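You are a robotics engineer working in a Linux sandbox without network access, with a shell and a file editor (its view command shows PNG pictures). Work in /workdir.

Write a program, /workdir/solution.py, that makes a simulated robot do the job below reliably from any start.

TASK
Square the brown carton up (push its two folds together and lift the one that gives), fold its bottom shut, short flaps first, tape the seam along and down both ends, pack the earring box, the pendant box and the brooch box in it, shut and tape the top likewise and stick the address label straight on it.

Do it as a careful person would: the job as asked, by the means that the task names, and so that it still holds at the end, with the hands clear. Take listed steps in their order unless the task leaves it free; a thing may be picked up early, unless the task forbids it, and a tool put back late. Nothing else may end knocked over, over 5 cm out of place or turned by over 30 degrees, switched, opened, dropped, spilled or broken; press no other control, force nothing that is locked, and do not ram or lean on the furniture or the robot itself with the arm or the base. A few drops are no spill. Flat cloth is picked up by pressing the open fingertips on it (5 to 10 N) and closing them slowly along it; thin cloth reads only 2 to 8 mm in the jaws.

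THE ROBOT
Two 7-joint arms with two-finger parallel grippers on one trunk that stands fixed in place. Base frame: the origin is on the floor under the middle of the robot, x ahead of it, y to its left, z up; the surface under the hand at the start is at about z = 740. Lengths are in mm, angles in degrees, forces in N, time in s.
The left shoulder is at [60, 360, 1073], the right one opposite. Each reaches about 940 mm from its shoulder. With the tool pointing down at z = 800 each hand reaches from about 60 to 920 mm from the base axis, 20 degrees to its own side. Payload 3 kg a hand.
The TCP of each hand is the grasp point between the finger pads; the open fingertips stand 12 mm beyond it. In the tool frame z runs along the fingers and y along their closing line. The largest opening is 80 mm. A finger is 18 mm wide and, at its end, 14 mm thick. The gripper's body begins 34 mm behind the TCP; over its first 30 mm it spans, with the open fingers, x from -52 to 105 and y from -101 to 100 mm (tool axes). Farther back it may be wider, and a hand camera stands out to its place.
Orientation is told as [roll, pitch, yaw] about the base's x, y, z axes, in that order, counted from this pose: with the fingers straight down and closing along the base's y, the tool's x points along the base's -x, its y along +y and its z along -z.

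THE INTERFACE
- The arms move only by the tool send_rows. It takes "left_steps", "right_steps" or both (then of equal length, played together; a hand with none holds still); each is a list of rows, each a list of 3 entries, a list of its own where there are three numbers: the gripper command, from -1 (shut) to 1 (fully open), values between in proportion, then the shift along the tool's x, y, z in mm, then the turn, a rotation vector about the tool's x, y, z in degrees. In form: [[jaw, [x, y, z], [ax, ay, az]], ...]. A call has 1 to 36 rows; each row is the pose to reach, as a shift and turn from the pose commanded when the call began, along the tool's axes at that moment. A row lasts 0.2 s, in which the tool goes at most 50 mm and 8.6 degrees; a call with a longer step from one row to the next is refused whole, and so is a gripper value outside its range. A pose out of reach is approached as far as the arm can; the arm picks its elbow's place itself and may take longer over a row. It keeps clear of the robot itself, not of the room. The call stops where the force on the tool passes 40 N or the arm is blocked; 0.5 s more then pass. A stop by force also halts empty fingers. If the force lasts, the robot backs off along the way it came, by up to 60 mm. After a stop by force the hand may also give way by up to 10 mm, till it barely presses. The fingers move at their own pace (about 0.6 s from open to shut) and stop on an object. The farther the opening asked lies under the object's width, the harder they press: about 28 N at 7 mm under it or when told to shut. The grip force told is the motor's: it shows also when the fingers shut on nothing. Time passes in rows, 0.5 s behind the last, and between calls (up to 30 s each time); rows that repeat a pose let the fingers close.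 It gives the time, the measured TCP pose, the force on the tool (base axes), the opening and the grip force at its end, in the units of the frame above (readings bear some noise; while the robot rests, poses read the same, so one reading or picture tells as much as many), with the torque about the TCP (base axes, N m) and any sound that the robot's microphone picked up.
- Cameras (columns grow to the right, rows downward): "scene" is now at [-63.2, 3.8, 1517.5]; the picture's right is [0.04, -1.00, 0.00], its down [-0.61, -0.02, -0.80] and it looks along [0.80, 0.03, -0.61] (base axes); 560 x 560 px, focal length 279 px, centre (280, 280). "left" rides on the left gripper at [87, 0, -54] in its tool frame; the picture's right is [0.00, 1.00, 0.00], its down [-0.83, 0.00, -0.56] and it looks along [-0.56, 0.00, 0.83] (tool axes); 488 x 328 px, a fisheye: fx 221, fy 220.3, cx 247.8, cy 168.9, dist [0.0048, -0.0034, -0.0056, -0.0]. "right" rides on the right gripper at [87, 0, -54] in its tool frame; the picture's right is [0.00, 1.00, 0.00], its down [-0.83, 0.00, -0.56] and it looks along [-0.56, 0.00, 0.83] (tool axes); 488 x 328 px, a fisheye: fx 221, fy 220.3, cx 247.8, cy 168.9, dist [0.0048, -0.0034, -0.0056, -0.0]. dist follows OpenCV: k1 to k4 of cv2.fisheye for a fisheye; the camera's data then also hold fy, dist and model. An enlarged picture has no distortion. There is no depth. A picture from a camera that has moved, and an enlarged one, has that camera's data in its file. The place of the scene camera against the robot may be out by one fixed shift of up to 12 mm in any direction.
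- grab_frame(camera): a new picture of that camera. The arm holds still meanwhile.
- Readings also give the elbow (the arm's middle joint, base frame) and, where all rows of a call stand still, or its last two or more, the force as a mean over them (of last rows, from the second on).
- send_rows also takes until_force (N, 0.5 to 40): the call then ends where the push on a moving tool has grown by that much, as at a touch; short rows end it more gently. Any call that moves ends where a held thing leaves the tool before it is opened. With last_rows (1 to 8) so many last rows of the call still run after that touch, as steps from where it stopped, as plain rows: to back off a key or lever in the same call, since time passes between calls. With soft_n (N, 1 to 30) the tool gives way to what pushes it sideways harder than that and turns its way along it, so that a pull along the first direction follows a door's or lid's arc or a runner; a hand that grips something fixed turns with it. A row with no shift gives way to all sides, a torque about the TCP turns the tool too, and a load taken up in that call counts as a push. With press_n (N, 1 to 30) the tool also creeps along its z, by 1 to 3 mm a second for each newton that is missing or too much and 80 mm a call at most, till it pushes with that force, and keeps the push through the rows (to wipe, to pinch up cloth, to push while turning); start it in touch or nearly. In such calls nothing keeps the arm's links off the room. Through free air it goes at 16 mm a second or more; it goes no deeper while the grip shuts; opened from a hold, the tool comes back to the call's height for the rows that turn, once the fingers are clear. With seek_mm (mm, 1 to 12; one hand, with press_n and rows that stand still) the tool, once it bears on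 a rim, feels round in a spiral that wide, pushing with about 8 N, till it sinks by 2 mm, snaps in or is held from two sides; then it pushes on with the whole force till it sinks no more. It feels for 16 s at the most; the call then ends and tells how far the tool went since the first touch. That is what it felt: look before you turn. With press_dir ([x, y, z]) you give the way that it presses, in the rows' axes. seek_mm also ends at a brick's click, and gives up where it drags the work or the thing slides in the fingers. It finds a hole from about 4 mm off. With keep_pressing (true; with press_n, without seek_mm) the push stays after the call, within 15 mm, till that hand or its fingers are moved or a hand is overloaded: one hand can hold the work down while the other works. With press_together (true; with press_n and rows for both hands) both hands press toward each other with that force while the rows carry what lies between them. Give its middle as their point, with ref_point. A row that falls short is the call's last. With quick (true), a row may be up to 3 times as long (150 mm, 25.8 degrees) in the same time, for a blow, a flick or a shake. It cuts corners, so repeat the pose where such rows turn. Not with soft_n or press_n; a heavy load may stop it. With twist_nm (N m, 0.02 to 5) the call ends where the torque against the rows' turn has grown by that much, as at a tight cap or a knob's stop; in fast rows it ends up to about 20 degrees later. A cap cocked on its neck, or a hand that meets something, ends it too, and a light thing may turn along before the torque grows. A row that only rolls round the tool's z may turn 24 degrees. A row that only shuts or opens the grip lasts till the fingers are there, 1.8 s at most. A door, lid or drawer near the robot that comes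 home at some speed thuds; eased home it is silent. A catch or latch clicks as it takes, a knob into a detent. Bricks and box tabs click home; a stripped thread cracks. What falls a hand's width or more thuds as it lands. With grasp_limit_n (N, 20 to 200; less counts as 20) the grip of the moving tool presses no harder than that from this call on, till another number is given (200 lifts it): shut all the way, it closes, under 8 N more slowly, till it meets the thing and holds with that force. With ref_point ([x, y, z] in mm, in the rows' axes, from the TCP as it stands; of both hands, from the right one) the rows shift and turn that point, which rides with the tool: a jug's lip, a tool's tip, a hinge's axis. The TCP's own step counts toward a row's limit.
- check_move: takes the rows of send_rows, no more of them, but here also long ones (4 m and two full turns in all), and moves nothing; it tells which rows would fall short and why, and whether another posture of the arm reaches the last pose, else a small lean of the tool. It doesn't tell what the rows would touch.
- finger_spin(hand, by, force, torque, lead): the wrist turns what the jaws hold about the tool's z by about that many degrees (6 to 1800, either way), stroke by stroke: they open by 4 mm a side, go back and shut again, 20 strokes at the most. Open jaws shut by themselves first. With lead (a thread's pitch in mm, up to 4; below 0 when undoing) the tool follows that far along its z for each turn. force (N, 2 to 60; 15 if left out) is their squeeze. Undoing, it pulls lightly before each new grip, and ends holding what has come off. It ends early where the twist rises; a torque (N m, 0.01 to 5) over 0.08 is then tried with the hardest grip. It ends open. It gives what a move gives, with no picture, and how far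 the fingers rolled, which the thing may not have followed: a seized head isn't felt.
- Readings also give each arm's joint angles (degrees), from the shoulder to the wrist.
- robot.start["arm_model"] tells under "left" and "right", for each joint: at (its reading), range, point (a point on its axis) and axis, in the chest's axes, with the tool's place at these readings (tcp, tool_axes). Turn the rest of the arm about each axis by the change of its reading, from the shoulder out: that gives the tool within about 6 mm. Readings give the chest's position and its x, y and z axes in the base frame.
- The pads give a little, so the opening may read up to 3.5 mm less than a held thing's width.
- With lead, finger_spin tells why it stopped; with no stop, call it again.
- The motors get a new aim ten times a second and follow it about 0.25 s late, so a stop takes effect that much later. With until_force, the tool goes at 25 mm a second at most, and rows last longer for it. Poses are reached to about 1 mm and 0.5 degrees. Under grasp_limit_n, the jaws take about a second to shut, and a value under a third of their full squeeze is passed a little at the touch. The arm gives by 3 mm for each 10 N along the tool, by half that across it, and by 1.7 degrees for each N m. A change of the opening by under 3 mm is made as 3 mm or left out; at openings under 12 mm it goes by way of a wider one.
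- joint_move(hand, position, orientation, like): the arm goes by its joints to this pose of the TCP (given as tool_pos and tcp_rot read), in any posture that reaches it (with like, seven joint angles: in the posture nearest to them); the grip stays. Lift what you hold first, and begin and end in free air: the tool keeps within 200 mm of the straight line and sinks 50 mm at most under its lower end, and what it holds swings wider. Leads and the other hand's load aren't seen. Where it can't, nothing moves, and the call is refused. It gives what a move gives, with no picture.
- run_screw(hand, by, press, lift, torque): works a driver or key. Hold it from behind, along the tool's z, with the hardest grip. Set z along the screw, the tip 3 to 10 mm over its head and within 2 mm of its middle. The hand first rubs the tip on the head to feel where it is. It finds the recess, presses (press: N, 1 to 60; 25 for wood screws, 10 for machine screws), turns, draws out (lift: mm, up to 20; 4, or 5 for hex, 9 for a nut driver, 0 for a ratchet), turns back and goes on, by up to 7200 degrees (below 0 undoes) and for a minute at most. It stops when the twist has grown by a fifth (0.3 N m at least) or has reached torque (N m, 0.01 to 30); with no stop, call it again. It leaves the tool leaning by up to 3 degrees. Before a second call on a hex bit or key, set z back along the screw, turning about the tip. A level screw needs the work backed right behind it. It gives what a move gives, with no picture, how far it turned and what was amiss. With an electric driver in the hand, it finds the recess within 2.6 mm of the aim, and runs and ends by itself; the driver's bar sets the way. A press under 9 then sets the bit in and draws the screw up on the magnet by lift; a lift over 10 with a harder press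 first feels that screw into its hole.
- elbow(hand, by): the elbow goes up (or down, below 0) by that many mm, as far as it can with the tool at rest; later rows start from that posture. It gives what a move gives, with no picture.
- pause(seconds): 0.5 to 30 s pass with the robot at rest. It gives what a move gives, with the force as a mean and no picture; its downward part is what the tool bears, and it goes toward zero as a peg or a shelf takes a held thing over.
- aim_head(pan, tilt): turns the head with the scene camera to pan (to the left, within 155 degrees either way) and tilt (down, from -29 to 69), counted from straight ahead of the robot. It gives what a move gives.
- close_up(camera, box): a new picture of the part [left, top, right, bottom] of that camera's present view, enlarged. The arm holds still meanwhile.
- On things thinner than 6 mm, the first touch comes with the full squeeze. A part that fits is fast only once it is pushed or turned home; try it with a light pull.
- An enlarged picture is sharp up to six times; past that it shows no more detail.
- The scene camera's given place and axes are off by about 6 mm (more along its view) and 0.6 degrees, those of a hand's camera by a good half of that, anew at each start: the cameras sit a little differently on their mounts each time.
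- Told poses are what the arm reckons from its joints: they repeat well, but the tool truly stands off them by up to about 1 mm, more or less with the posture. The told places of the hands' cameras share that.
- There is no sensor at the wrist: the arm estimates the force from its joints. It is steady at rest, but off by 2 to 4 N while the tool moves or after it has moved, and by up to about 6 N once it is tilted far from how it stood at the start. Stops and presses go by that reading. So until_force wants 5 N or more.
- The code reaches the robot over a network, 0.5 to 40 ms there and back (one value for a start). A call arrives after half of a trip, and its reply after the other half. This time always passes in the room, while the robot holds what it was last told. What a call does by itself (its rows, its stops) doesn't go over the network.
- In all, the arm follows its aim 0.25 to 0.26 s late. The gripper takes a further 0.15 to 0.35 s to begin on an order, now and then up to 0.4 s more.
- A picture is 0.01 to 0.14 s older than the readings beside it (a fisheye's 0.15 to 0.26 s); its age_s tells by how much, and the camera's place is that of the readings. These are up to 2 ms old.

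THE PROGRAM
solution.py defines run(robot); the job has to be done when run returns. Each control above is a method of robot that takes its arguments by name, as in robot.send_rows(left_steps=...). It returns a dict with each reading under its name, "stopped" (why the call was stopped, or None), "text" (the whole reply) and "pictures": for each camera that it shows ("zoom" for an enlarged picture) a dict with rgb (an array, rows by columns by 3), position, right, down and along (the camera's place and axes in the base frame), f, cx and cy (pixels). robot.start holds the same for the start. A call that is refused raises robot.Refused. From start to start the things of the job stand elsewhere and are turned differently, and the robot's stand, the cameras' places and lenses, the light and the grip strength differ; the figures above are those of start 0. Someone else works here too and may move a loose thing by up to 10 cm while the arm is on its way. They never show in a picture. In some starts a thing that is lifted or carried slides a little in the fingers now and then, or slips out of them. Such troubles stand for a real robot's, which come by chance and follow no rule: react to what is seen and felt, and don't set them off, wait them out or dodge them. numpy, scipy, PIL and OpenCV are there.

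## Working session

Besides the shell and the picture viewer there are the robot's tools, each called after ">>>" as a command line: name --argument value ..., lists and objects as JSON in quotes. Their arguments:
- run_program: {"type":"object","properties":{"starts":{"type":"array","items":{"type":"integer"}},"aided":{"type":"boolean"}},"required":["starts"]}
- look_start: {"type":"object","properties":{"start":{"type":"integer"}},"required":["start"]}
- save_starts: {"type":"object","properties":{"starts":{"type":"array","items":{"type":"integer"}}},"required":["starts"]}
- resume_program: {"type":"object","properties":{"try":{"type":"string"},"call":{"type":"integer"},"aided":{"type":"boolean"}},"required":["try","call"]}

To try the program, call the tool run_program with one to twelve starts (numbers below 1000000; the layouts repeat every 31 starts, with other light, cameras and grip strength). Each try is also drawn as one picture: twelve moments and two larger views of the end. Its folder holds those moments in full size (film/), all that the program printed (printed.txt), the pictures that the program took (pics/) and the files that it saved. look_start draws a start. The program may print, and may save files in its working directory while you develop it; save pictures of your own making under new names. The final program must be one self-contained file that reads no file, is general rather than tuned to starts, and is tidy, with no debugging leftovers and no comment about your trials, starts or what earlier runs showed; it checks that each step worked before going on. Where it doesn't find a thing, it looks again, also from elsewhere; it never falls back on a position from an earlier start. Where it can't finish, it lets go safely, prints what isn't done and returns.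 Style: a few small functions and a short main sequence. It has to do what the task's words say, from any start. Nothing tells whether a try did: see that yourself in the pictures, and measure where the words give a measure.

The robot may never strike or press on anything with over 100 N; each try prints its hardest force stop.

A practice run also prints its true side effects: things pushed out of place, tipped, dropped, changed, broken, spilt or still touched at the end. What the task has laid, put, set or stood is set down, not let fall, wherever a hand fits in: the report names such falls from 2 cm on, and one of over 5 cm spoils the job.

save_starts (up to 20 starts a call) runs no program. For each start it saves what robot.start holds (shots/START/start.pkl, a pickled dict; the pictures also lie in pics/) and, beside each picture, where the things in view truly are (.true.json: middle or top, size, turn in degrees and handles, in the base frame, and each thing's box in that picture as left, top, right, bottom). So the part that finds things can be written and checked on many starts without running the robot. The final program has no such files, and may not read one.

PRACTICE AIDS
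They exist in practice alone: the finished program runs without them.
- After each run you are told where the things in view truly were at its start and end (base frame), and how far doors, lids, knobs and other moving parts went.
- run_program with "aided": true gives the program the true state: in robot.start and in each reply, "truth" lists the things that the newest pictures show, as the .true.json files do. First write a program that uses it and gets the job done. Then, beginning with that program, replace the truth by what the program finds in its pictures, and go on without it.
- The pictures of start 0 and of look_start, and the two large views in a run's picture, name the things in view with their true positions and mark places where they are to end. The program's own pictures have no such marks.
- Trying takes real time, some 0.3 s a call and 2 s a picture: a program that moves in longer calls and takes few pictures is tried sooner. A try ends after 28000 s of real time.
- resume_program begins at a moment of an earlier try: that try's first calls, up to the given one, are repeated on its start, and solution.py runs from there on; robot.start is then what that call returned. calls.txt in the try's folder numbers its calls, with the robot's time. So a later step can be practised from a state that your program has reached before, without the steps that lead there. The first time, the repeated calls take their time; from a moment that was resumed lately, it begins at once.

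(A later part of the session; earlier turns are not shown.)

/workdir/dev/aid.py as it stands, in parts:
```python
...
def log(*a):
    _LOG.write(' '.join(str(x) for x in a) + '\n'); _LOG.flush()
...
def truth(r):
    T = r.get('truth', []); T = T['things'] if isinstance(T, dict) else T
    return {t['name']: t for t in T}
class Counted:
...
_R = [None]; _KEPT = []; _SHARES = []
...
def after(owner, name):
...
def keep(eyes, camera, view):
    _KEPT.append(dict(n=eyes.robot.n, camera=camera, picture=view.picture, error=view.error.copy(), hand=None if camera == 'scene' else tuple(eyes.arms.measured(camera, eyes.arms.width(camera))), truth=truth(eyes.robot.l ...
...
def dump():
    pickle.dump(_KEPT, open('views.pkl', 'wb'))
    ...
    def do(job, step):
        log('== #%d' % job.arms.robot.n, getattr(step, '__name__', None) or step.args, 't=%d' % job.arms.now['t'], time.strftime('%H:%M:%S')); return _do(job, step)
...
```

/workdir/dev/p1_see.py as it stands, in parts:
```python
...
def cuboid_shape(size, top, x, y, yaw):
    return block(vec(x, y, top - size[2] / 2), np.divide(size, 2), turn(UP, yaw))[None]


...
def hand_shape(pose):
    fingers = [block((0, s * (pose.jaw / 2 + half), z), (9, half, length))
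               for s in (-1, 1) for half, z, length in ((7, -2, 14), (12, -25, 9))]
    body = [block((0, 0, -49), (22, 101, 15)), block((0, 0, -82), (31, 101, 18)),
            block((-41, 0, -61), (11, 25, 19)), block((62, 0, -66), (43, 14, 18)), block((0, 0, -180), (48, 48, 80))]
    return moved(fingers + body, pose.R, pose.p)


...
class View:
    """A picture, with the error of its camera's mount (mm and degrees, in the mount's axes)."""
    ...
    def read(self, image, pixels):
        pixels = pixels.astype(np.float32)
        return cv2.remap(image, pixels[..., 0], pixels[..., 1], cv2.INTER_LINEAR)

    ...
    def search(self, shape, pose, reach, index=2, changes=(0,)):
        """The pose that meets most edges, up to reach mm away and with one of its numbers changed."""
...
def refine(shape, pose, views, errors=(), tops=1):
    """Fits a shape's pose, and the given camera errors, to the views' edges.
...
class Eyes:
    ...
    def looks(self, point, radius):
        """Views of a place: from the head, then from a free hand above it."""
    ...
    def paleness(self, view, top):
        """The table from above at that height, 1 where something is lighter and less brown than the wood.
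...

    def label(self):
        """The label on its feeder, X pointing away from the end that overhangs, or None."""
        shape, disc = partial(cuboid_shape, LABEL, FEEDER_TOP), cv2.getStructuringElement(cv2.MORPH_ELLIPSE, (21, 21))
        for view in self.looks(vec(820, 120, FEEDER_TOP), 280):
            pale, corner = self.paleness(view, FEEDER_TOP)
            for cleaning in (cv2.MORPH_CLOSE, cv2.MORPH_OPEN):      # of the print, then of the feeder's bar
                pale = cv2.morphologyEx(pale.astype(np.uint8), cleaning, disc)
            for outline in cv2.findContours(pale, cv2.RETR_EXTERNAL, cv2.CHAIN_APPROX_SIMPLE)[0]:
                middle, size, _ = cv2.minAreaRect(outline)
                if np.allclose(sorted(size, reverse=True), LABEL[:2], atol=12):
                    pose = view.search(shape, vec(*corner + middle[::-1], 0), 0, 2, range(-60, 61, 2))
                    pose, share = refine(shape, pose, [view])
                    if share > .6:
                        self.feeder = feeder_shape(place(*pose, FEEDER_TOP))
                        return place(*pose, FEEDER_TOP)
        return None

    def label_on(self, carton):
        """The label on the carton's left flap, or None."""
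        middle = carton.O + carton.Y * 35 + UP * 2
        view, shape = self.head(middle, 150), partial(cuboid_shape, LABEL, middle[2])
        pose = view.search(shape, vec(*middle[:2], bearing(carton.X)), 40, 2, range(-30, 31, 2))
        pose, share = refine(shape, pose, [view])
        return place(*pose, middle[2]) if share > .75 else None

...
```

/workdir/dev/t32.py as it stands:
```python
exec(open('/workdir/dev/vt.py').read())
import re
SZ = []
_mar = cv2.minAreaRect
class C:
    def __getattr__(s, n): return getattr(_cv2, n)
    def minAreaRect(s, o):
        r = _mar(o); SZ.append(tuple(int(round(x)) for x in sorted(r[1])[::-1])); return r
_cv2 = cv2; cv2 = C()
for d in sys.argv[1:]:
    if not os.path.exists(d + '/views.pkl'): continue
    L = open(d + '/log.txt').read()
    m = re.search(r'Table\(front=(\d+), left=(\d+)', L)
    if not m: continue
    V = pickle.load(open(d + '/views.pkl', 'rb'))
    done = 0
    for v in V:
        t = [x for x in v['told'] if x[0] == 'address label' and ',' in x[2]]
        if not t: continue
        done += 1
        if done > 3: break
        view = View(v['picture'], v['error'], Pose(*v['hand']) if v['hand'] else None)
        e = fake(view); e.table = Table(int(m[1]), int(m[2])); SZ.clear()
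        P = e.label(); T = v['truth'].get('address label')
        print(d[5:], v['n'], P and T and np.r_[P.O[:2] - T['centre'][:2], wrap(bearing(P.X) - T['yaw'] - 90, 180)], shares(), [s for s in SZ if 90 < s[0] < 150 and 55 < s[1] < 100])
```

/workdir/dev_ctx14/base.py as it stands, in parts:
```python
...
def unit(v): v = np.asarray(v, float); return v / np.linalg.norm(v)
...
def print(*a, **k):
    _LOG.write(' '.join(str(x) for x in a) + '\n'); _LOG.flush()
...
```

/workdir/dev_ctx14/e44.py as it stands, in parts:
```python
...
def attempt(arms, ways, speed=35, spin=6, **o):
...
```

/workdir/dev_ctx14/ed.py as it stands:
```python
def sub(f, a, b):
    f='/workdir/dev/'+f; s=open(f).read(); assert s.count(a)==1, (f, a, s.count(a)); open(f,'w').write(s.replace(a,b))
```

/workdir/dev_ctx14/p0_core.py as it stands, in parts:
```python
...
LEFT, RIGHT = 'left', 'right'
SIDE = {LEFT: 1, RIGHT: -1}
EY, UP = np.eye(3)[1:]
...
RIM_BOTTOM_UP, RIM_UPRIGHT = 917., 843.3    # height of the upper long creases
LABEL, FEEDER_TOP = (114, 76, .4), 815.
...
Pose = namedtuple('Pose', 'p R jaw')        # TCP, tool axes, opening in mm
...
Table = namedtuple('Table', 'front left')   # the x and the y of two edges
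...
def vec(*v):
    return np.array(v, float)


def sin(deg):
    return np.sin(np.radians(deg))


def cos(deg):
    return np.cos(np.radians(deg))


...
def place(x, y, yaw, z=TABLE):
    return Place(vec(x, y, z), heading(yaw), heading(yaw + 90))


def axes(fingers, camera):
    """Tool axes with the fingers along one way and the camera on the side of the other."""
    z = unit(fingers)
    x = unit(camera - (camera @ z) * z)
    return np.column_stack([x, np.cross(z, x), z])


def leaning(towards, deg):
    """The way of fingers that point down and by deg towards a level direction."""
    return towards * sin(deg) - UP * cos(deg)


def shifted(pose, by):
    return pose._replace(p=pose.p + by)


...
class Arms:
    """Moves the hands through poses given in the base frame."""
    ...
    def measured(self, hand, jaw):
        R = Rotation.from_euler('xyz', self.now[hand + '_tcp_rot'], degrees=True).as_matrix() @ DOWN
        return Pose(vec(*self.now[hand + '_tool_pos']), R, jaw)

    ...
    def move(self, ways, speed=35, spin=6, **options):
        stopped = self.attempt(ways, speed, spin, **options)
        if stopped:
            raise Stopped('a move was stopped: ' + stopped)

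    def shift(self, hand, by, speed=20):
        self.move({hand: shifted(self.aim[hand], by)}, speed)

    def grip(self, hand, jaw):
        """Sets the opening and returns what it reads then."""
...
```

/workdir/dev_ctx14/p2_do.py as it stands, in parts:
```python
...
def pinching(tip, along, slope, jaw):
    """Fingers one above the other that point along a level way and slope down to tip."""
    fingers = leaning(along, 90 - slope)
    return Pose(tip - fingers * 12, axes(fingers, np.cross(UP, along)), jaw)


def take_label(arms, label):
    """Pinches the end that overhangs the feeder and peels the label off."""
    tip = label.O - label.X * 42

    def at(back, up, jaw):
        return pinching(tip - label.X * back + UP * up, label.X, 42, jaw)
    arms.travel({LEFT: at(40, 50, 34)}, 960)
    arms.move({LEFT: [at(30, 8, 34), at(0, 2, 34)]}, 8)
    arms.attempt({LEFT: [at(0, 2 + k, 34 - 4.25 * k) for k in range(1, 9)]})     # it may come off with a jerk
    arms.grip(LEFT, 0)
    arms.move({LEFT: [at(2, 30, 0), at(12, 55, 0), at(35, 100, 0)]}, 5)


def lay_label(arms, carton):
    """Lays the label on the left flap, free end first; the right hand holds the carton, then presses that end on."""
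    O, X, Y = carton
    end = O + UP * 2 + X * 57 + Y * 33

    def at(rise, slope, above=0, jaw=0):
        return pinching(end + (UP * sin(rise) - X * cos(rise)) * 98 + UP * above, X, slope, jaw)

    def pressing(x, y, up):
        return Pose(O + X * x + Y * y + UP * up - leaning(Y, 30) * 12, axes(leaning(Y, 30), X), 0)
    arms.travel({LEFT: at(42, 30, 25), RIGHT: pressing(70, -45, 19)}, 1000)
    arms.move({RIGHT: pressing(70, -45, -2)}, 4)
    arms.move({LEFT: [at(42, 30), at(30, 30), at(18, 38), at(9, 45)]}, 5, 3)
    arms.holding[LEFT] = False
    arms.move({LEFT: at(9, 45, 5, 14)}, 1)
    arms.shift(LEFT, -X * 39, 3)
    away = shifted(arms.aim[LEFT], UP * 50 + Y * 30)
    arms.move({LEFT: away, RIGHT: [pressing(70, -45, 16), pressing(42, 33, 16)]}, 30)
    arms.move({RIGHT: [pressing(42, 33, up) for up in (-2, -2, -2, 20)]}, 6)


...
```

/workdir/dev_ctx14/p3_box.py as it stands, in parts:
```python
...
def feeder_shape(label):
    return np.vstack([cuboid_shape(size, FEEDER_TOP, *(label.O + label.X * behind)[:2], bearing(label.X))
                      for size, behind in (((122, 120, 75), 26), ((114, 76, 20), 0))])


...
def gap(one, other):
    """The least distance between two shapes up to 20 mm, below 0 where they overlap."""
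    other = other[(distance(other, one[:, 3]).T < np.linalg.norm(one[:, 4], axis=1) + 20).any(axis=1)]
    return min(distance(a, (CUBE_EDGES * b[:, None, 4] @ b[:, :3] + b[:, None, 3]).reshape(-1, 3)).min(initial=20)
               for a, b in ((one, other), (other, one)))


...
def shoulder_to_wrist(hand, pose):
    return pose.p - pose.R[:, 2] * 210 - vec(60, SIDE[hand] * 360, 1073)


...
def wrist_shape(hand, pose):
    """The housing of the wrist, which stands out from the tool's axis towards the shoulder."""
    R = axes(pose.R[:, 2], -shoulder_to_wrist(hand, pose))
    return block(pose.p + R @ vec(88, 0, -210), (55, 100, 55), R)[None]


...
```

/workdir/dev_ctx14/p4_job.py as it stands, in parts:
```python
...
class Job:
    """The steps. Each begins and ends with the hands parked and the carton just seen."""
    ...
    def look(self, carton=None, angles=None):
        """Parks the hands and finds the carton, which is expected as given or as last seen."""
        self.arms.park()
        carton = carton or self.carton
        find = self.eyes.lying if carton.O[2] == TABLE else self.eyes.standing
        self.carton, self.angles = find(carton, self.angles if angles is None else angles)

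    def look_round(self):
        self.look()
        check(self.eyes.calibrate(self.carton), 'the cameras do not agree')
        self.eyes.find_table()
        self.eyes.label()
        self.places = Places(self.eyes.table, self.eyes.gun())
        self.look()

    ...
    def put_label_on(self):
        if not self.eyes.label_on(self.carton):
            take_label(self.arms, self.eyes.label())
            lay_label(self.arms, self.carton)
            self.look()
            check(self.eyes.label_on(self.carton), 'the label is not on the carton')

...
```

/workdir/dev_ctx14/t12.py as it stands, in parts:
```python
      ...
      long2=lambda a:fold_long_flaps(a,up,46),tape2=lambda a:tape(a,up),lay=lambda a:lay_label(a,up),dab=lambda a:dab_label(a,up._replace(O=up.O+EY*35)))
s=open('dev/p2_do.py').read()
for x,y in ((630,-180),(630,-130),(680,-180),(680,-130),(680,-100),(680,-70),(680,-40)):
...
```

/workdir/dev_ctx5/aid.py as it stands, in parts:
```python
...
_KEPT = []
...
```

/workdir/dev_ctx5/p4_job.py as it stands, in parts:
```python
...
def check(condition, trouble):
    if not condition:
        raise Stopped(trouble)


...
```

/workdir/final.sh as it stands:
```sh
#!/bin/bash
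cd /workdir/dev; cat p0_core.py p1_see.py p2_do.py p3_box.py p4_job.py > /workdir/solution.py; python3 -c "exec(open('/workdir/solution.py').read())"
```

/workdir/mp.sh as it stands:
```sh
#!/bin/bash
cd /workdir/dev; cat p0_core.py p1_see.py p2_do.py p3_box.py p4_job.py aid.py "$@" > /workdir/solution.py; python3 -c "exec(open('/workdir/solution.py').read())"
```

```bash
cd /workdir && cat > /tmp/ed1.py <<'E'
s = open('/workdir/dev/p1_see.py').read()
a = s.index('    def label(self'); b = s.index('    def label_on(self')
s = s[:a] + '''    def label(self):
        """The label on its feeder, X pointing away from the end that overhangs, or None."""
        shape = partial(cuboid_shape, LABEL, FEEDER_TOP)
        for view in self.looks(vec(820, 120, FEEDER_TOP), 280):
            pale, corner = self.paleness(view, FEEDER_TOP)
            for outline in cv2.findContours(pale.astype(np.uint8), cv2.RETR_EXTERNAL, cv2.CHAIN_APPROX_NONE)[0]:
                patch = cv2.moments(outline)
                if .85 < patch['m00'] / np.prod(LABEL[:2]) < 1.35:
                    middle = corner + vec(patch['m01'], patch['m10']) / patch['m00']
                    pose, share = refine(shape, view.search(shape, vec(*middle, 0), 4, 2, range(-60, 61, 2)), [view])
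                    if share > .65:
                        self.feeder = feeder_shape(place(*pose, FEEDER_TOP))
                        return place(*pose, FEEDER_TOP)
        return None

''' + s[b:]
open('/workdir/dev/p1_see.py', 'w').write(s)
E
python3 /tmp/ed1.py; python3 - <<'E'
s=open('/workdir/dev/t32.py').read()
s=s.replace("""    def minAreaRect(s, o):
        r = _mar(o); SZ.append(tuple(int(round(x)) for x in sorted(r[1])[::-1])); return r""","""    def moments(s, o):
        r = _cv2.moments(o); SZ.append(round(r['m00']/114/76,2)); return r""").replace("[s for s in SZ if 90 < s[0] < 150 and 55 < s[1] < 100]","[s for s in SZ if .7<s<1.6]")
open('/workdir/dev/t32.py','w').write(s)
E
python3 dev/t32.py runs/08[0-6]_* runs/07[0-9]_* runs/06[0-9]_* > /tmp/o.txt; wc -l /tmp/o.txt; grep -c None /tmp/o.txt;  grep None /tmp/o.txt; grep "," /tmp/o.txt; python3 - <<'E'
import re, numpy as np
A=[]
for l in open('/tmp/o.txt'):
    g=re.findall(r'\[([^\]]*)\]',l)
    if len(g)==3 and ',' not in l: A.append([float(x) for x in ' '.join(g).split()])
A=np.array(A); print(A.min(0), A.max(0))
E
```

```text
155 /tmp/o.txt
1
086_start193 513 None [] [1.37]
083_start157 22 [ 1.2 -0.4 -0.5] [0.49, 0.96] [1.32, 1.06]
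083_start157 421 [ 1.2 -0.4 -0.5] [0.48, 0.96] [1.32, 1.05]
083_start159 22 [ 1.7 -0.7 -0.2] [0.5, 0.88] [0.99, 1.07]
083_start159 359 [ 1.7 -0.7 -0.2] [0.49, 0.88] [0.99, 1.06]
083_start161 400 [ 3.   0.1 -0.3] [0.95] [1.41, 1.05]
083_start162 22 [ 3.   0.1 -0.3] [1.0] [1.47, 1.06]
083_start162 391 [ 3.   0.1 -0.3] [0.99] [1.47, 1.05]
083_start164 22 [-0.  -0.9 -0.5] [0.48, 0.86] [1.33, 1.07]
083_start164 703 [-0.  -0.9 -0.6] [0.49, 0.86] [1.32, 1.06]
083_start165 22 [ 2.4 -1.6  0.2] [0.48, 1.0] [1.06, 1.06]
083_start165 365 [ 2.4 -1.6  0.2] [0.48, 1.0] [1.06, 1.06]
083_start168 22 [ 1.1 -0.2  0. ] [0.48, 0.83] [1.02, 1.07]
083_start168 387 [ 1.1 -0.2  0. ] [0.49, 0.83] [1.02, 1.06]
084_start172 22 [ 3.1 -1.  -1.1] [0.48, 0.78] [1.06, 0.84, 1.06]
084_start172 388 [ 3.1 -1.  -1.1] [0.48, 0.46, 0.78] [1.07, 0.85, 1.05]
084_start174 22 [-0.2  0.2 -0.3] [0.23, 0.49, 0.82] [1.16, 1.23, 1.07]
084_start174 320 [-0.2  0.2 -0.3] [0.22, 0.49, 0.83] [1.18, 1.24, 1.07]
084_start175 26 [0.3 1.8 0.2] [0.47, 1.0] [1.07, 0.76, 1.05]
084_start175 407 [0.3 1.8 0.2] [0.47, 1.0] [1.09, 0.75, 1.04]
084_start179 22 [ 1.6 -1.6 -0.6] [0.48, 0.81] [1.03, 1.07]
084_start179 403 [ 1.7 -1.6 -0.6] [0.48, 0.81] [1.02, 1.06]
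084_start180 22 [ 2.  -1.1 -0. ] [0.49, 0.8] [0.82, 1.16, 1.07]
084_start180 630 [ 1.9 -1.1 -0. ] [0.48, 0.8] [0.82, 1.17, 1.07]
084_start182 22 [ 2.4 -2.6 -0.7] [0.49, 0.81] [0.79, 1.21, 1.07]
084_start182 364 [ 2.3 -2.6 -0.6] [0.49, 0.81] [0.81, 1.23, 1.06]
086_start193 22 [ 2.  -0.4 -0.4] [0.95] [1.37, 1.05]
086_start193 487 [ 2.  -0.3 -0.4] [0.95] [1.37, 1.04]
086_start194 22 [ 2.4 -0.1 -0.8] [0.94] [1.38, 1.05]
086_start194 442 [ 2.5 -0.1 -0.8] [0.95] [1.37, 1.04]
086_start195 22 [ 0.3  0.4 -0.4] [0.92] [1.36, 1.08]
086_start195 744 [ 0.3  0.4 -0.4] [0.94] [1.35, 1.07]
086_start196 22 [2.1 0.9 0.4] [0.48, 0.96] [1.07, 1.04]
086_start196 445 [2.1 0.9 0.4] [0.31, 0.96] [1.06, 1.04]
086_start199 22 [-0.1  1.6  0.2] [0.48, 0.99] [1.04, 1.08]
086_start203 22 [ 0.6 -0.1 -0.7] [0.44, 0.41, 0.91] [1.07, 0.92, 1.04]
086_start203 416 [-0.4 -0.1 -0.7] [0.44, 0.4, 0.91] [1.1, 0.92, 1.03]
086_start205 22 [ 4.2 -1.  -0.6] [0.19, 0.48, 0.88] [1.0, 1.27, 1.07]
086_start206 22 [ 5.3 -3.2 -0.9] [0.48, 1.0] [1.09, 0.73, 1.07]
086_start206 544 [ 5.3 -3.2 -0.9] [0.48, 1.0] [1.09, 0.72, 1.06]
072_start103 22 [ 2.7 -1.   0.2] [0.48, 0.91] [1.05, 1.07]
072_start103 405 [ 2.7 -1.   0.2] [0.48, 0.91] [1.05, 1.06]
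072_start106 22 [-0.6  0.2 -0.2] [0.48, 0.85] [1.03, 1.07]
072_start110 22 [ 2.  -0.8 -0.7] [0.48, 0.88] [1.09, 0.71, 1.06]
072_start112 22 [-0.6 -0.5 -0.2] [0.22, 0.48, 0.8] [1.07, 1.22, 1.06]
072_start112 371 [-0.6 -0.5 -0.2] [0.25, 0.48, 0.8] [1.08, 1.23, 1.06]
072_start113 22 [-0.2 -0.   0. ] [0.48, 0.8] [1.1, 1.07]
072_start113 390 [-0.2 -0.   0. ] [0.47, 0.81] [1.1, 1.07]
072_start115 23 [-0.5 -0.1  0.1] [0.87] [0.82, 1.07]
072_start115 393 [-0.5 -0.1  0.1] [0.87] [0.82, 1.06]
072_start117 22 [-2.6  2.2  0.4] [0.48, 0.87] [1.01, 1.06]
072_start117 407 [-2.6  2.2  0.4] [0.48, 0.88] [1.01, 1.05]
072_start118 22 [ 3.3 -0.1 -0.1] [0.4, 0.48, 0.9] [0.97, 1.09, 1.08]
072_start118 438 [ 3.2 -0.1 -0.1] [0.39, 0.48, 0.9] [0.92, 1.17, 1.07]
072_start97 22 [-1.   1.2  0.4] [0.48, 1.0] [1.02, 1.05]
072_start97 358 [-0.9  1.2  0.4] [0.48, 1.0] [1.02, 1.04]
079_start110 22 [ 1.9 -0.6 -0.7] [0.48, 0.88] [1.1, 1.07]
079_start120 22 [ 0.1 -0.5 -0.1] [0.3, 0.48, 0.8] [0.93, 1.24, 1.06]
079_start120 370 [ 0.1 -0.5 -0.2] [0.42, 0.48, 0.81] [0.93, 1.23, 1.05]
079_start124 22 [ 1.5 -1.6 -0.7] [0.82] [1.48, 1.06]
079_start125 22 [-1.7  1.4  0.1] [0.49, 0.34, 0.81] [1.05, 1.26, 1.07]
079_start125 392 [-1.7  1.4  0.1] [0.49, 0.36, 0.81] [1.05, 1.26, 1.07]
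079_start136 22 [-2.1  0.8  0.1] [0.45, 0.44, 0.85] [1.06, 1.34, 1.07]
079_start136 422 [-2.1  0.8  0.1] [0.44, 0.44, 0.85] [1.08, 1.34, 1.06]
079_start152 22 [ 0.3 -0.6  0.3] [0.49, 0.83] [1.0, 1.07]
079_start152 383 [ 0.2 -0.6  0.2] [0.48, 0.83] [1.17, 1.07]
060_start43 22 [ 3.  -1.1 -0.7] [0.45, 0.54, 0.91] [1.07, 1.19, 1.07]
060_start43 433 [ 3.  -1.1 -0.7] [0.44, 0.54, 0.91] [1.08, 1.18, 1.07]
060_start59 22 [-0.6  0.9  0.4] [0.48, 0.8] [1.17, 1.07]
060_start59 382 [-0.5  0.9  0.4] [0.48, 0.81] [1.15, 1.07]
060_start60 23 [ 4.1 -1.6 -0.7] [0.46, 0.91] [1.06, 1.43, 1.06]
060_start60 1920 [ 4.1 -1.6 -0.7] [0.45, 0.91] [1.06, 1.43, 1.06]
060_start63 22 [ 0.3 -1.3 -0.2] [0.48, 0.35, 0.8] [1.06, 1.24, 1.06]
060_start71 22 [ 2.6 -1.2 -0.8] [0.5, 1.0] [1.34, 1.06]
060_start71 479 [ 2.6 -1.2 -0.8] [0.5, 1.0] [1.34, 1.05]
061_start100 22 [-1.8  1.1  0. ] [0.8] [1.48, 1.07]
061_start100 363 [-1.7  1.1  0. ] [0.8] [1.48, 1.07]
061_start101 22 [ 4.2 -0.8 -1. ] [0.48, 0.9] [1.01, 1.07]
061_start101 422 [ 4.2 -0.8 -1. ] [0.48, 0.9] [1.01, 1.06]
061_start102 22 [-2.  -0.2 -0.2] [0.87] [1.52, 1.08]
061_start102 693 [-2.  -0.2 -0.2] [0.88] [1.5, 1.07]
061_start122 22 [ 1.7 -2.2 -0.7] [0.5, 0.79] [1.43, 1.02, 1.07]
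061_start122 477 [ 1.6 -2.2 -0.7] [0.5, 0.79] [1.44, 1.02, 1.06]
061_start93 22 [ 1.  -0.4 -0.5] [0.87] [1.5, 1.06]
061_start94 22 [0.3 0.7 0.1] [0.48, 0.14, 0.95] [1.04, 1.25, 1.06]
061_start94 432 [0.3 0.7 0.1] [0.48, 0.24, 0.95] [1.04, 1.25, 1.06]
061_start95 22 [ 2.9 -1.7 -0.7] [0.43, 0.82] [1.33, 1.06]
061_start95 380 [ 2.9 -1.8 -0.7] [0.43, 0.82] [1.33, 1.05]
061_start97 22 [-1.2  1.4  0.4] [0.48, 1.0] [1.02, 1.06]
061_start97 365 [-1.2  1.4  0.4] [0.48, 1.0] [1.02, 1.05]
061_start99 408 [-2.   0.6  0. ] [0.81] [1.38, 1.05]
[-3.6  -2.9  -1.1   0.8   1.03] [4.2  2.7  0.8  1.   1.07]
```

```bash
cd /workdir && cat > /tmp/ed1.py <<'E'
exec(open('/workdir/dev/ed.py').read())
sub('p1_see.py', "if .85 < patch['m00'] / np.prod(LABEL[:2]) < 1.35:", "if .9 < patch['m00'] / np.prod(LABEL[:2]) < 1.25:")
sub('p2_do.py', '''    """Lays the label on the left flap, free end first; the right hand holds the carton, then presses that end on."""''',
 '''    """Lays the label on the left flap, free end first. The right hand presses that end on while the left lets go."""''')
sub('p2_do.py', '''    arms.holding[LEFT] = False
    arms.move({LEFT: at(9, 45, 5, 14)}, 1)
    arms.shift(LEFT, -X * 39, 3)
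    away = shifted(arms.aim[LEFT], UP * 50 + Y * 30)
    arms.move({LEFT: away, RIGHT: [pressing(70, -45, 16), pressing(42, 33, 16)]}, 30)
    arms.move({RIGHT: [pressing(42, 33, up) for up in (-2, -2, -2, 20)]}, 6)
''', '''    arms.move({RIGHT: [pressing(70, -45, 16), pressing(44, 33, 16)]}, 20)
    arms.move({RIGHT: pressing(44, 33, -2)}, 4)
    arms.holding[LEFT] = False
    arms.move({LEFT: at(9, 45, 5, 14)}, 1)
    arms.shift(LEFT, -X * 39, 3)
    arms.shift(LEFT, UP * 50 + Y * 30)
    arms.shift(RIGHT, UP * 30, 10)
''')
sub('p2_do.py', '''    arms.attempt({LEFT: [at(0, 2 + k, 34 - 4.25 * k) for k in range(1, 9)]})     # it may come off with a jerk''', '''    arms.attempt({LEFT: [at(0, 2 + k, 34 - 4.25 * k) for k in range(1, 9)]})     # it may come off with a jerk''')
sub('p4_job.py', '''        self.eyes.label()
''', '''        check(self.eyes.label(), 'the label is not to be seen')
''')
sub('p4_job.py', '''            take_label(self.arms, self.eyes.label())
''', '''            label = self.eyes.label()
            if label:
                take_label(self.arms, label)
            else:       # it has stayed on a finger
                self.arms.grip(LEFT, 0)
''')
E
python3 /tmp/ed1.py; cat > /tmp/g.py <<'E'
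exec(open('/workdir/dev/vt.py').read())
O,X,Y = place(635,-180,-5,RIM_UPRIGHT)
end = O + UP * 2 + X * 57 + Y * 33
def at(rise, slope, above=0, jaw=0):
    return pinching(end + (UP * sin(rise) - X * cos(rise)) * 98 + UP * above, X, slope, jaw)
def pressing(x, y, up):
    return Pose(O + X * x + Y * y + UP * up - leaning(Y, 30) * 12, axes(leaning(Y, 30), X), 0)
for x in (42,44,48,52):
  for up in (16,-2):
    l, r = at(9,45,5,14), pressing(x,33,up)
    print(x, up, gap(np.vstack([hand_shape(l), wrist_shape(LEFT,l)]), np.vstack([hand_shape(r), wrist_shape(RIGHT,r)])))
E
python3 /tmp/g.py; grep -n "calibrated\|table Table" runs/086_start193/log.txt; cat runs/086_start193/calls.txt | sed -n 480,492p; cat dev/e44.py
```

```text
42 16 1.973652224928891
42 -2 -2.914921679075036
44 16 2.476018374599036
44 -2 -2.914921679075036
48 16 5.063162405386746
48 -2 -0.006227070986483341
52 16 7.3669706002304105
52 -2 -0.006227070986433603
11:   calibrated True 0.90 [-8.5, -3.5, -1.0, -0.1, -0.4, -1.0] [-0.1, 0.4, -6.1, 0.3, 0.0, 0.6] [2.6, -0.1, -1.3, 0.1, 0.4, 0.6]
19:   table Table(front=535, left=262) [ 625. -176.  740.]
480 1089.0 s send_rows
481 1094.7 s send_rows
482 1096.8 s joint_move
483 1096.9 s close_up
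484 1098.0 s send_rows
485 1098.0 s close_up
486 1099.6 s close_up
487 1100.4 s close_up
488 1106.6 s send_rows
489 1109.1 s send_rows
490 1112.2 s send_rows
491 1113.6 s send_rows
492 1118.5 s send_rows

# dev: stops injected at random moves
import random
_T = [('raise_fold', 15, .6), ('raise_fold', 16, .5), ('break_creases', 6, .9), ('break_creases', 7, .9), ('break_creases', 15, .5),
      ('fold_short_flaps', 10, .7), ('spread_long_flaps', 9, .5), ('fold_long_flaps', 9, .7), ('swivel', 15, .5), ('tape_seam', 6, .8)]
_PICK = random.sample(_T[:5], 1) + random.sample(_T[5:], 2); _SKIP = {t[0]: random.randint(0, 1) * (t[0] in ('fold_short_flaps', 'fold_long_flaps', 'swivel', 'tape_seam')) for t in _PICK}
_attempt = Arms.attempt
def attempt(arms, ways, speed=35, spin=6, **o):
    fr = sys._getframe(1)
    while fr.f_code.co_name in ('move', 'shift', 'travel', 'g', 'attempt'): fr = fr.f_back
    for t in _PICK:
        if t[:2] == (fr.f_code.co_name, fr.f_lineno - fr.f_code.co_firstlineno):
            if _SKIP[t[0]]: _SKIP[t[0]] -= 1; break
            _PICK.remove(t)
            paths = arms.sample({h: [w] if isinstance(w, Pose) else list(w) for h, w in ways.items()}, speed, spin)
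            r = _attempt(arms, {h: p[:max(1, int(len(p) * t[2]))] for h, p in paths.items()}, 40, 8)
            for h in ways: arms.aim[h] = arms.measured(h, arms.aim[h].jaw)
            return r or 'INJECTED %s:%d' % t[:2]
    return _attempt(arms, ways, speed, spin, **o)
Arms.attempt = attempt
```

```bash
cd /workdir && cat > /tmp/g.py <<'E'
exec(open('/workdir/dev/vt.py').read())
for cx, cy, yaw in ((635,-180,-5), (690,-140,-14)):
  O,X,Y = C = place(cx,cy,yaw,RIM_UPRIGHT)
  end = O + UP * 2 + X * 57 + Y * 33
  def at(rise, slope, above=0, jaw=0):
    return pinching(end + (UP * sin(rise) - X * cos(rise)) * 98 + UP * above, X, slope, jaw)
  def pressing(x, y, up, lean, phi):
    f = leaning(Y*cos(phi)-X*sin(phi), lean)
    return Pose(O + X * x + Y * y + UP * up - f * 12, axes(f, X), 0)
  box = cuboid_shape((227,157,105), 845.3, cx, cy, yaw)
  for x, y, lean, phi in product((44,), (33, 20, 12), (30, 38), (0, 15, 25, 35)):
    l, r = at(9,45,5,14), pressing(x,y,-2,lean,phi)
    print(x, y, lean, phi, 'hands %.0f' % gap(np.vstack([hand_shape(l), wrist_shape(LEFT,l)]), np.vstack([hand_shape(r), wrist_shape(RIGHT,r)])), 'carton %.0f' % gap(hand_shape(r)[4:], box), 'reach %.0f' % np.linalg.norm(shoulder_to_wrist(RIGHT, r)))
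E
python3 /tmp/g.py; grep -h "standing" runs/08[3-6]_*/log.txt | grep -o "\[ *[0-9]* *-*[0-9]* *-*[0-9]*\]" | tr -d '[]' | sort -n | tail -5
```

```text
44 33 30 0 hands -3 carton -6 reach 621
44 33 30 15 hands 12 carton -6 reach 650
44 33 30 25 hands 20 carton -4 reach 669
44 33 30 35 hands 20 carton -4 reach 688
44 33 38 0 hands 10 carton -9 reach 617
44 33 38 15 hands 19 carton -11 reach 652
44 33 38 25 hands 20 carton -11 reach 676
44 33 38 35 hands 20 carton -11 reach 698
44 20 30 0 hands 6 carton -7 reach 618
44 20 30 15 hands 14 carton -4 reach 647
44 20 30 25 hands 20 carton -1 reach 666
44 20 30 35 hands 20 carton -5 reach 685
44 20 38 0 hands 14 carton -12 reach 614
44 20 38 15 hands 20 carton -11 reach 650
44 20 38 25 hands 20 carton -11 reach 673
44 20 38 35 hands 20 carton -12 reach 696
44 12 30 0 hands 10 carton -3 reach 616
44 12 30 15 hands 19 carton -0 reach 645
44 12 30 25 hands 20 carton -1 reach 664
44 12 30 35 hands 20 carton -4 reach 683
44 12 38 0 hands 14 carton -13 reach 613
44 12 38 15 hands 20 carton -11 reach 648
44 12 38 25 hands 20 carton -11 reach 672
44 12 38 35 hands 20 carton -11 reach 694
44 33 30 0 hands -3 carton -6 reach 669
44 33 30 15 hands 12 carton -6 reach 696
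44 33 30 25 hands 20 carton -4 reach 715
44 33 30 35 hands 20 carton -4 reach 735
44 33 38 0 hands 10 carton -9 reach 659
44 33 38 15 hands 19 carton -11 reach 693
44 33 38 25 hands 20 carton -11 reach 717
44 33 38 35 hands 20 carton -11 reach 741
44 20 30 0 hands 6 carton -7 reach 663
44 20 30 15 hands 14 carton -4 reach 691
44 20 30 25 hands 20 carton -1 reach 710
44 20 30 35 hands 20 carton -5 reach 729
44 20 38 0 hands 14 carton -12 reach 654
44 20 38 15 hands 20 carton -11 reach 688
44 20 38 25 hands 20 carton -11 reach 712
44 20 38 35 hands 20 carton -12 reach 736
44 12 30 0 hands 11 carton -3 reach 660
44 12 30 15 hands 19 carton -0 reach 688
44 12 30 25 hands 20 carton -1 reach 707
44 12 30 35 hands 20 carton -4 reach 726
44 12 38 0 hands 14 carton -13 reach 651
44 12 38 15 hands 20 carton -11 reach 686
44 12 38 25 hands 20 carton -11 reach 709
44 12 38 35 hands 20 carton -11 reach 733
685 -96 -12
685 -96 -13
687 -86 -13
688 -91 -12
688 -93 -12
```

```bash
cd /workdir && cat > /tmp/ed1.py <<'E'
exec(open('/workdir/dev/ed.py').read())
sub('p2_do.py', '''    end = O + UP * 2 + X * 57 + Y * 33
''', '''    end, fingers = O + UP * 2 + X * 57 + Y * 33, leaning(unit(Y * 2 - X), 28)
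''')
sub('p2_do.py', '''Pose(O + X * x + Y * y + UP * up - leaning(Y, 30) * 12, axes(leaning(Y, 30), X), 0)''', '''Pose(O + X * x + Y * y + UP * up - fingers * 12, axes(fingers, X), 0)''')
s = open('/workdir/dev/p2_do.py').read().replace('pressing(44, 33,', 'pressing(36, 30,'); open('/workdir/dev/p2_do.py','w').write(s)
E
python3 /tmp/ed1.py; sed -i 's/product((44,), (33, 20, 12), (30, 38), (0, 15, 25, 35))/product((36,40,44), (30,), (28,), (26.6,))/' /tmp/g.py; python3 /tmp/g.py
cat > dev/e45.py <<'E'

def setup(robot):
    _R[0] = r = Counted(robot)
    r.start = {**robot.pause(seconds=.5), 'pictures': robot.grab_frame(camera='scene')['pictures']}
    job = Job(r); arms, eyes = job.arms, job.eyes
    for e, v in zip(eyes.errors.values(), ([-8.5, -3.5, -1.0, -0.1, -0.4, -1.0], [-0.1, 0.4, -6.1, 0.3, 0.0, 0.6], [2.6, -0.1, -1.3, 0.1, 0.4, 0.6])): e[:] = v
    eyes.table = Table(535, 262)
    job.carton = place(635, -179, -7, RIM_UPRIGHT); job.angles = []
    job.look()
    return job, arms, eyes, r
def run(robot):
    job, arms, eyes, r = setup(robot)
    try:
        job.do(job.put_label_on); job.do(job.press_label); print('done')
    except Failed as e: print(e)
    finally: dump()
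E
./mp.sh e45.py
```

```text
36 30 28 26.6 hands 14 carton -3 reach 662
40 30 28 26.6 hands 18 carton -3 reach 666
44 30 28 26.6 hands 20 carton -2 reach 670
36 30 28 26.6 hands 14 carton -3 reach 710
40 30 28 26.6 hands 18 carton -3 reach 713
44 30 28 26.6 hands 20 carton -2 reach 717
```

>>> resume_program --try "086_start193" --call 485 --aided true

```text
start 193: the program ran to its end; ended at 1204 s after 39 calls; force stops 1, the hardest at 40 N; side effects: none; picture: runs/087_start193/film.png
truly, at the start (base frame, mm): brown carton middle [715.0, -220.0, 742.0], turned -90.0 degrees; earring box middle [597.0, 0.0, 755.0], turned -44.0 degrees; brown carton inside top [670.0, -220.0, 818.0], turned -90.0 degrees; pendant box middle [584.0, 166.0, 754.0], turned -99.0 degrees; brooch box middle [735.0, 62.0, 756.0], turned -167.0 degrees; address label middle [840.0, 35.0, 815.0], turned -90.0 degrees; brown carton front bottom flap middle [626.0, -220.0, 742.0], turned to 0.0 degrees (shut 90.0, open 0.0); brown carton left bottom flap middle [630.0, -185.0, 748.0], turned to 0.0 degrees (shut 90.0, open 0.0); brown carton back bottom flap middle [626.0, -370.0, 751.0], turned to 0.0 degrees (shut 90.0, open 0.0); brown carton left wall middle [715.0, -185.0, 748.0], turned to 2.0 degrees (shut 90.0, open 0.0); brown carton back wall middle [715.0, -370.0, 751.0], turned to 178.0 degrees (shut 90.0, open 0.0); label feeder middle [866.0, 35.0, 777.0], turned -90.0 degrees; brown carton left top flap middle [800.0, -185.0, 748.0], turned to 0.0 degrees (shut 90.0, open 0.0); brown carton front top flap middle [804.0, -220.0, 742.0], turned to 0.0 degrees (shut 90.0, open 0.0); brown carton back top flap middle [804.0, -370.0, 751.0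], turned to 0.0 degrees (shut 90.0, open 0.0)
truly, at the end (base frame, mm): brown carton middle [628.0, -255.0, 792.0], turned 173.0 degrees; earring box middle [637.0, -166.0, 758.0], turned 174.0 degrees; brown carton inside top [637.0, -179.0, 748.0], turned 173.0 degrees; pendant box middle [637.0, -168.0, 787.0], turned -6.0 degrees; brooch box middle [637.0, -168.0, 817.0], turned -96.0 degrees; address label middle [609.0, -142.0, 845.0], turned -98.0 degrees; brown carton front top flap middle [633.0, -217.0, 843.0], turned to 90.2 degrees (shut 90.0, open 0.0); brown carton right top flap middle [563.0, -169.0, 839.0], turned to 90.0 degrees (shut 90.0, open 0.0); brown carton right wall middle [525.0, -165.0, 792.0], turned to 88.7 degrees (shut 90.0, open 0.0); red tape gun middle [758.0, -617.0, 769.0], turned 9.0 degrees; brown carton left top flap middle [709.0, -188.0, 839.0], turned to 90.0 degrees (shut 90.0, open 0.0); brown carton front bottom flap middle [633.0, -217.0, 742.0], turned to 90.0 degrees (shut 90.0, open 0.0); brown carton back top flap middle [639.0, -140.0, 843.0], turned to 90.3 degrees (shut 90.0, open 0.0)
truly, parts that move: brown carton front bottom flap turns from 90 (shut) to 0 (open) degrees: 0 at the start, -0.3 to 90.3 on the way, 90 at the end; brown carton left bottom flap turns from 90 (shut) to 0 (open) degrees: 0 at the start, 0 to 163.2 on the way, 89.7 at the end; brown carton back bottom flap turns from 90 (shut) to 0 (open) degrees: 0 at the start, 0 to 90.3 on the way, 90 at the end; brown carton left wall turns from 90 (shut) to 0 (open) degrees: 2 at the start, 2 to 135 on the way, 88.7 at the end; brown carton back wall turns from 90 (shut) to 0 (open) degrees: 178 at the start, 45 to 178 on the way, 91.3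 at the end; brown carton left top flap turns from 90 (shut) to 0 (open) degrees: 0 at the start, 0 to 162.4 on the way, 90 at the end; brown carton front top flap turns from 90 (shut) to 0 (open) degrees: 0 at the start, -94.7 to 90.3 on the way, 90.2 at the end; brown carton back top flap turns from 90 (shut) to 0 (open) degrees: 0 at the start, -96.7 to 90.3 on the way, 90.3 at the end
done
```

```bash
cd /workdir && sed 's/Bt=.*add:/add:/' runs/087_start193/log.txt | cut -c1-200; ls runs/087_start193/pics
```

```text
#1 park:3 lF[0 1 -2]w80 rF[1 -2 0]w78 add:840,35,815/-90/0 red:758,-617,769/9/0   
   see #2 s standing [ 635 -180   -7] 0.68,0.74,0.74 err [-1.5  0.2 -0.5]
== #2 put_label_on t=1100 03:50:23
   see #3 address label NONE 0.33 None
   see #4 s address label [843  34   0] 0.93 err [ 2.6 -1.1 -0.4]
#5 take_label:6 lF[-1 2 -2]w34 rF[0 0 1]w78 add:840,35,815/-90/0 03:50:29  
#6 take_label:7 lF[-2 2 -3]w34 rF[-1 0 1]w78 add:840,35,815/-90/0 03:50:31  
#7 take_label:8 lF[3 1 4]w0 rF[0 0 1]w78 add:841,35,839/-91/40 03:50:33  
#8 grip:5 lF[2 2 4]w0 rF[0 0 1]w78 add:841,35,839/-90/40   
#9 take_label:10 lF[0 1 -4]w0g35 rF[0 0 1]w78 add:795,35,880/-91/52 03:50:39  
#11 lay_label:10 lF[0 2 -4]w0g35 rF[1 -2 1]w0 add:660,-149,906/-98/42 03:50:47  
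#12 lay_label:11 lF[0 2 -3]w0g35 rF[-4 -1 16]w0 add:658,-149,906/-98/43 03:50:49  
#13 lay_label:12 lF[4 0 -1]w0g35 rF[-3 -1 16]w0 add:647,-147,858/-98/1 03:50:55  
#14 lay_label:13 lF[-1 3 0]w0g35 rF[2 -3 1]w0 add:633,-145,871/-97/30 03:50:57  
#15 lay_label:14 lF[0 2 -1]w0g36 rF[-4 -2 17]w0 add:633,-146,865/-98/8 03:51:00  
#16 lay_label:16 lF[0 1 -4]w14 rF[-4 -2 18]w0 add:630,-145,865/-98/9 03:51:02  
#17 lay_label:17 lF[-1 2 -3]w14 rF[-3 -2 18]w0 add:609,-143,855/-98/10 03:51:06  
#18 lay_label:18 lF[-1 2 -4]w14 rF[-3 -2 17]w0 add:608,-143,846/-98/2 03:51:45  
#19 lay_label:19 lF[-1 2 -4]w14 rF[1 0 2]w0 add:608,-143,846/-98/2 03:52:15  
#20 park:3 lF[-1 1 -2]w80 rF[1 -1 2]w80 add:608,-143,846/-98/2 red:758,-617,769/9/0   
   see #21 s standing [ 635 -179   -7] 0.67,0.73,0.74 err [-2.7  0.6 -0.1]
   see #22 s address label [ 608 -143   -8] 1.00 err [ 0.  -0.2 -0.3]
== #22 press_label t=1152 03:52:35
   see #23 s address label [ 608 -143   -8] 1.00 err [ 0.1 -0.2 -0.3]
#24 dab_label:4 lF[0 2 -2]w80 rF[-1 0 1]w0 add:608,-143,846/-98/2 03:52:47  
#25 grip:5 lF[0 1 -2]w80 rF[0 0 1]w0 add:608,-143,846/-98/2   
#27 dab_label:7 lF[0 1 -3]w80 rF[0 0 2]w0g27 add:608,-143,845/-98/0 03:53:08  
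#28 grip:5 lF[0 1 -2]w80 rF[0 0 2]w22 add:608,-143,845/-98/0   
#30 dab_label:7 lF[0 2 -3]w80 rF[1 0 2]w22 add:609,-142,845/-98/0 03:53:19  
#31 grip:5 lF[0 2 -3]w80 rF[1 0 2]w44 add:609,-142,845/-98/0   
#33 dab_label:7 lF[0 1 -3]w80 rF[0 -1 1]w44 add:609,-142,845/-98/0 03:53:30  
#34 dab_label:8 lF[0 1 -2]w80 rF[1 -1 -1]w44 add:609,-142,845/-98/0 03:53:31  
#35 park:3 lF[0 0 -3]w80 rF[0 -1 2]w80 add:609,-142,845/-98/0 red:758,-617,769/9/0   
   see #36 s standing [ 636 -178   -7] 0.69,0.74,0.75 err [-1.5  0.7 -0.3]
   see #37 s address label [ 609 -142   -8] 1.00 err [ 0.4 -0.1 -0.4]
541_zoom.json
541_zoom.png
543_scene.json
543_scene.png
545_zoom.json
545_zoom.png
546_zoom.json
546_zoom.png
547_zoom.json
547_zoom.png
564_zoom.json
564_zoom.png
565_zoom.json
565_zoom.png
566_zoom.json
566_zoom.png
580_zoom.json
580_zoom.png
581_zoom.json
581_zoom.png
```

```bash
cd /workdir && cat > dev/e46.py <<'E'

_att = Arms.attempt
_E = []
after(Job, '__init__')(lambda r, j, *a: _E.append(j))
def attempt(arms, *a, **k):
    r = _att(arms, *a, **k)
    fr = sys._getframe(1)
    while fr.f_code.co_name in ('move', 'shift', 'travel', 'g', 'attempt'): fr = fr.f_back
    if fr.f_code.co_name == 'lay_label':
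        j = _E[0]; log('      ', arms.measured(LEFT, 0).p, arms.aim[LEFT].p, arms.measured(RIGHT, 0).p, arms.aim[RIGHT].p, truth(arms.robot.last).get('address label'))
        for h in SIDE:
            v = View(arms.robot.grab_frame(camera=h)['pictures'][h], j.eyes.errors[h], arms.measured(h, 0)); keep(j.eyes, h, v); _KEPT[-1]['tag'] = fr.f_lineno - fr.f_code.co_firstlineno
    return r
Arms.attempt = attempt
def run(robot):
    job, arms, eyes, r = setup(robot)
    try:
        job.put_label_on(); print('done')
    except Failed as e: print(e)
    finally: dump()
E
./mp.sh e45.py e46.py
```

```text
(no output)
```

>>> resume_program --try "086_start193" --call 485 --aided true

```text
start 193: the program ran to its end; ended at 1157 s after 42 calls; force stops 0; side effects: none; picture: runs/088_start193/film.png
truly, at the start (base frame, mm): brown carton middle [715.0, -220.0, 742.0], turned -90.0 degrees; earring box middle [597.0, 0.0, 755.0], turned -44.0 degrees; brown carton inside top [670.0, -220.0, 818.0], turned -90.0 degrees; pendant box middle [584.0, 166.0, 754.0], turned -99.0 degrees; brooch box middle [735.0, 62.0, 756.0], turned -167.0 degrees; address label middle [840.0, 35.0, 815.0], turned -90.0 degrees; brown carton front bottom flap middle [626.0, -220.0, 742.0], turned to 0.0 degrees (shut 90.0, open 0.0); brown carton left bottom flap middle [630.0, -185.0, 748.0], turned to 0.0 degrees (shut 90.0, open 0.0); brown carton back bottom flap middle [626.0, -370.0, 751.0], turned to 0.0 degrees (shut 90.0, open 0.0); brown carton left wall middle [715.0, -185.0, 748.0], turned to 2.0 degrees (shut 90.0, open 0.0); brown carton back wall middle [715.0, -370.0, 751.0], turned to 178.0 degrees (shut 90.0, open 0.0); label feeder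 middle [866.0, 35.0, 777.0], turned -90.0 degrees; brown carton left top flap middle [800.0, -185.0, 748.0], turned to 0.0 degrees (shut 90.0, open 0.0); brown carton front top flap middle [804.0, -220.0, 742.0], turned to 0.0 degrees (shut 90.0, open 0.0); brown carton back top flap middle [804.0, -370.0, 751.0], turned to 0.0 degrees (shut 90.0, open 0.0)
truly, at the end (base frame, mm): brown carton middle [627.0, -257.0, 792.0], turned 173.0 degrees; address label middle [640.0, -146.0, 846.0], turned -98.0 degrees; brown carton front top flap middle [631.0, -219.0, 843.0], turned to 90.2 degrees (shut 90.0, open 0.0); brown carton right top flap middle [561.0, -171.0, 839.0], turned to 90.0 degrees (shut 90.0, open 0.0); brown carton right wall middle [523.0, -168.0, 792.0], turned to 88.7 degrees (shut 90.0, open 0.0); red tape gun middle [758.0, -617.0, 769.0], turned 9.0 degrees; brown carton left top flap middle [707.0, -189.0, 839.0], turned to 90.0 degrees (shut 90.0, open 0.0); brown carton back top flap middle [637.0, -142.0, 843.0], turned to 90.3 degrees (shut 90.0, open 0.0)
truly, parts that move: brown carton front bottom flap turns from 90 (shut) to 0 (open) degrees: 0 at the start, 0 to 0 on the way, 0 at the end; brown carton left bottom flap turns from 90 (shut) to 0 (open) degrees: 0 at the start, 0 to 0 on the way, 0 at the end; brown carton back bottom flap turns from 90 (shut) to 0 (open) degrees: 0 at the start, 0 to 90 on the way, 90 at the end; brown carton left wall turns from 90 (shut) to 0 (open) degrees: 2 at the start, 2 to 88.7 on the way, 88.7 at the end; brown carton back wall turns from 90 (shut) to 0 (open) degrees: 178 at the start, 91.3 to 178 on the way, 91.3 at the end; brown carton left top flap turns from 90 (shut) to 0 (open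) degrees: 0 at the start, 0 to 90 on the way, 90 at the end; brown carton front top flap turns from 90 (shut) to 0 (open) degrees: 0 at the start, 0 to 90.3 on the way, 90.2 at the end; brown carton back top flap turns from 90 (shut) to 0 (open) degrees: 0 at the start, 0 to 90.3 on the way, 90.3 at the end
done
```

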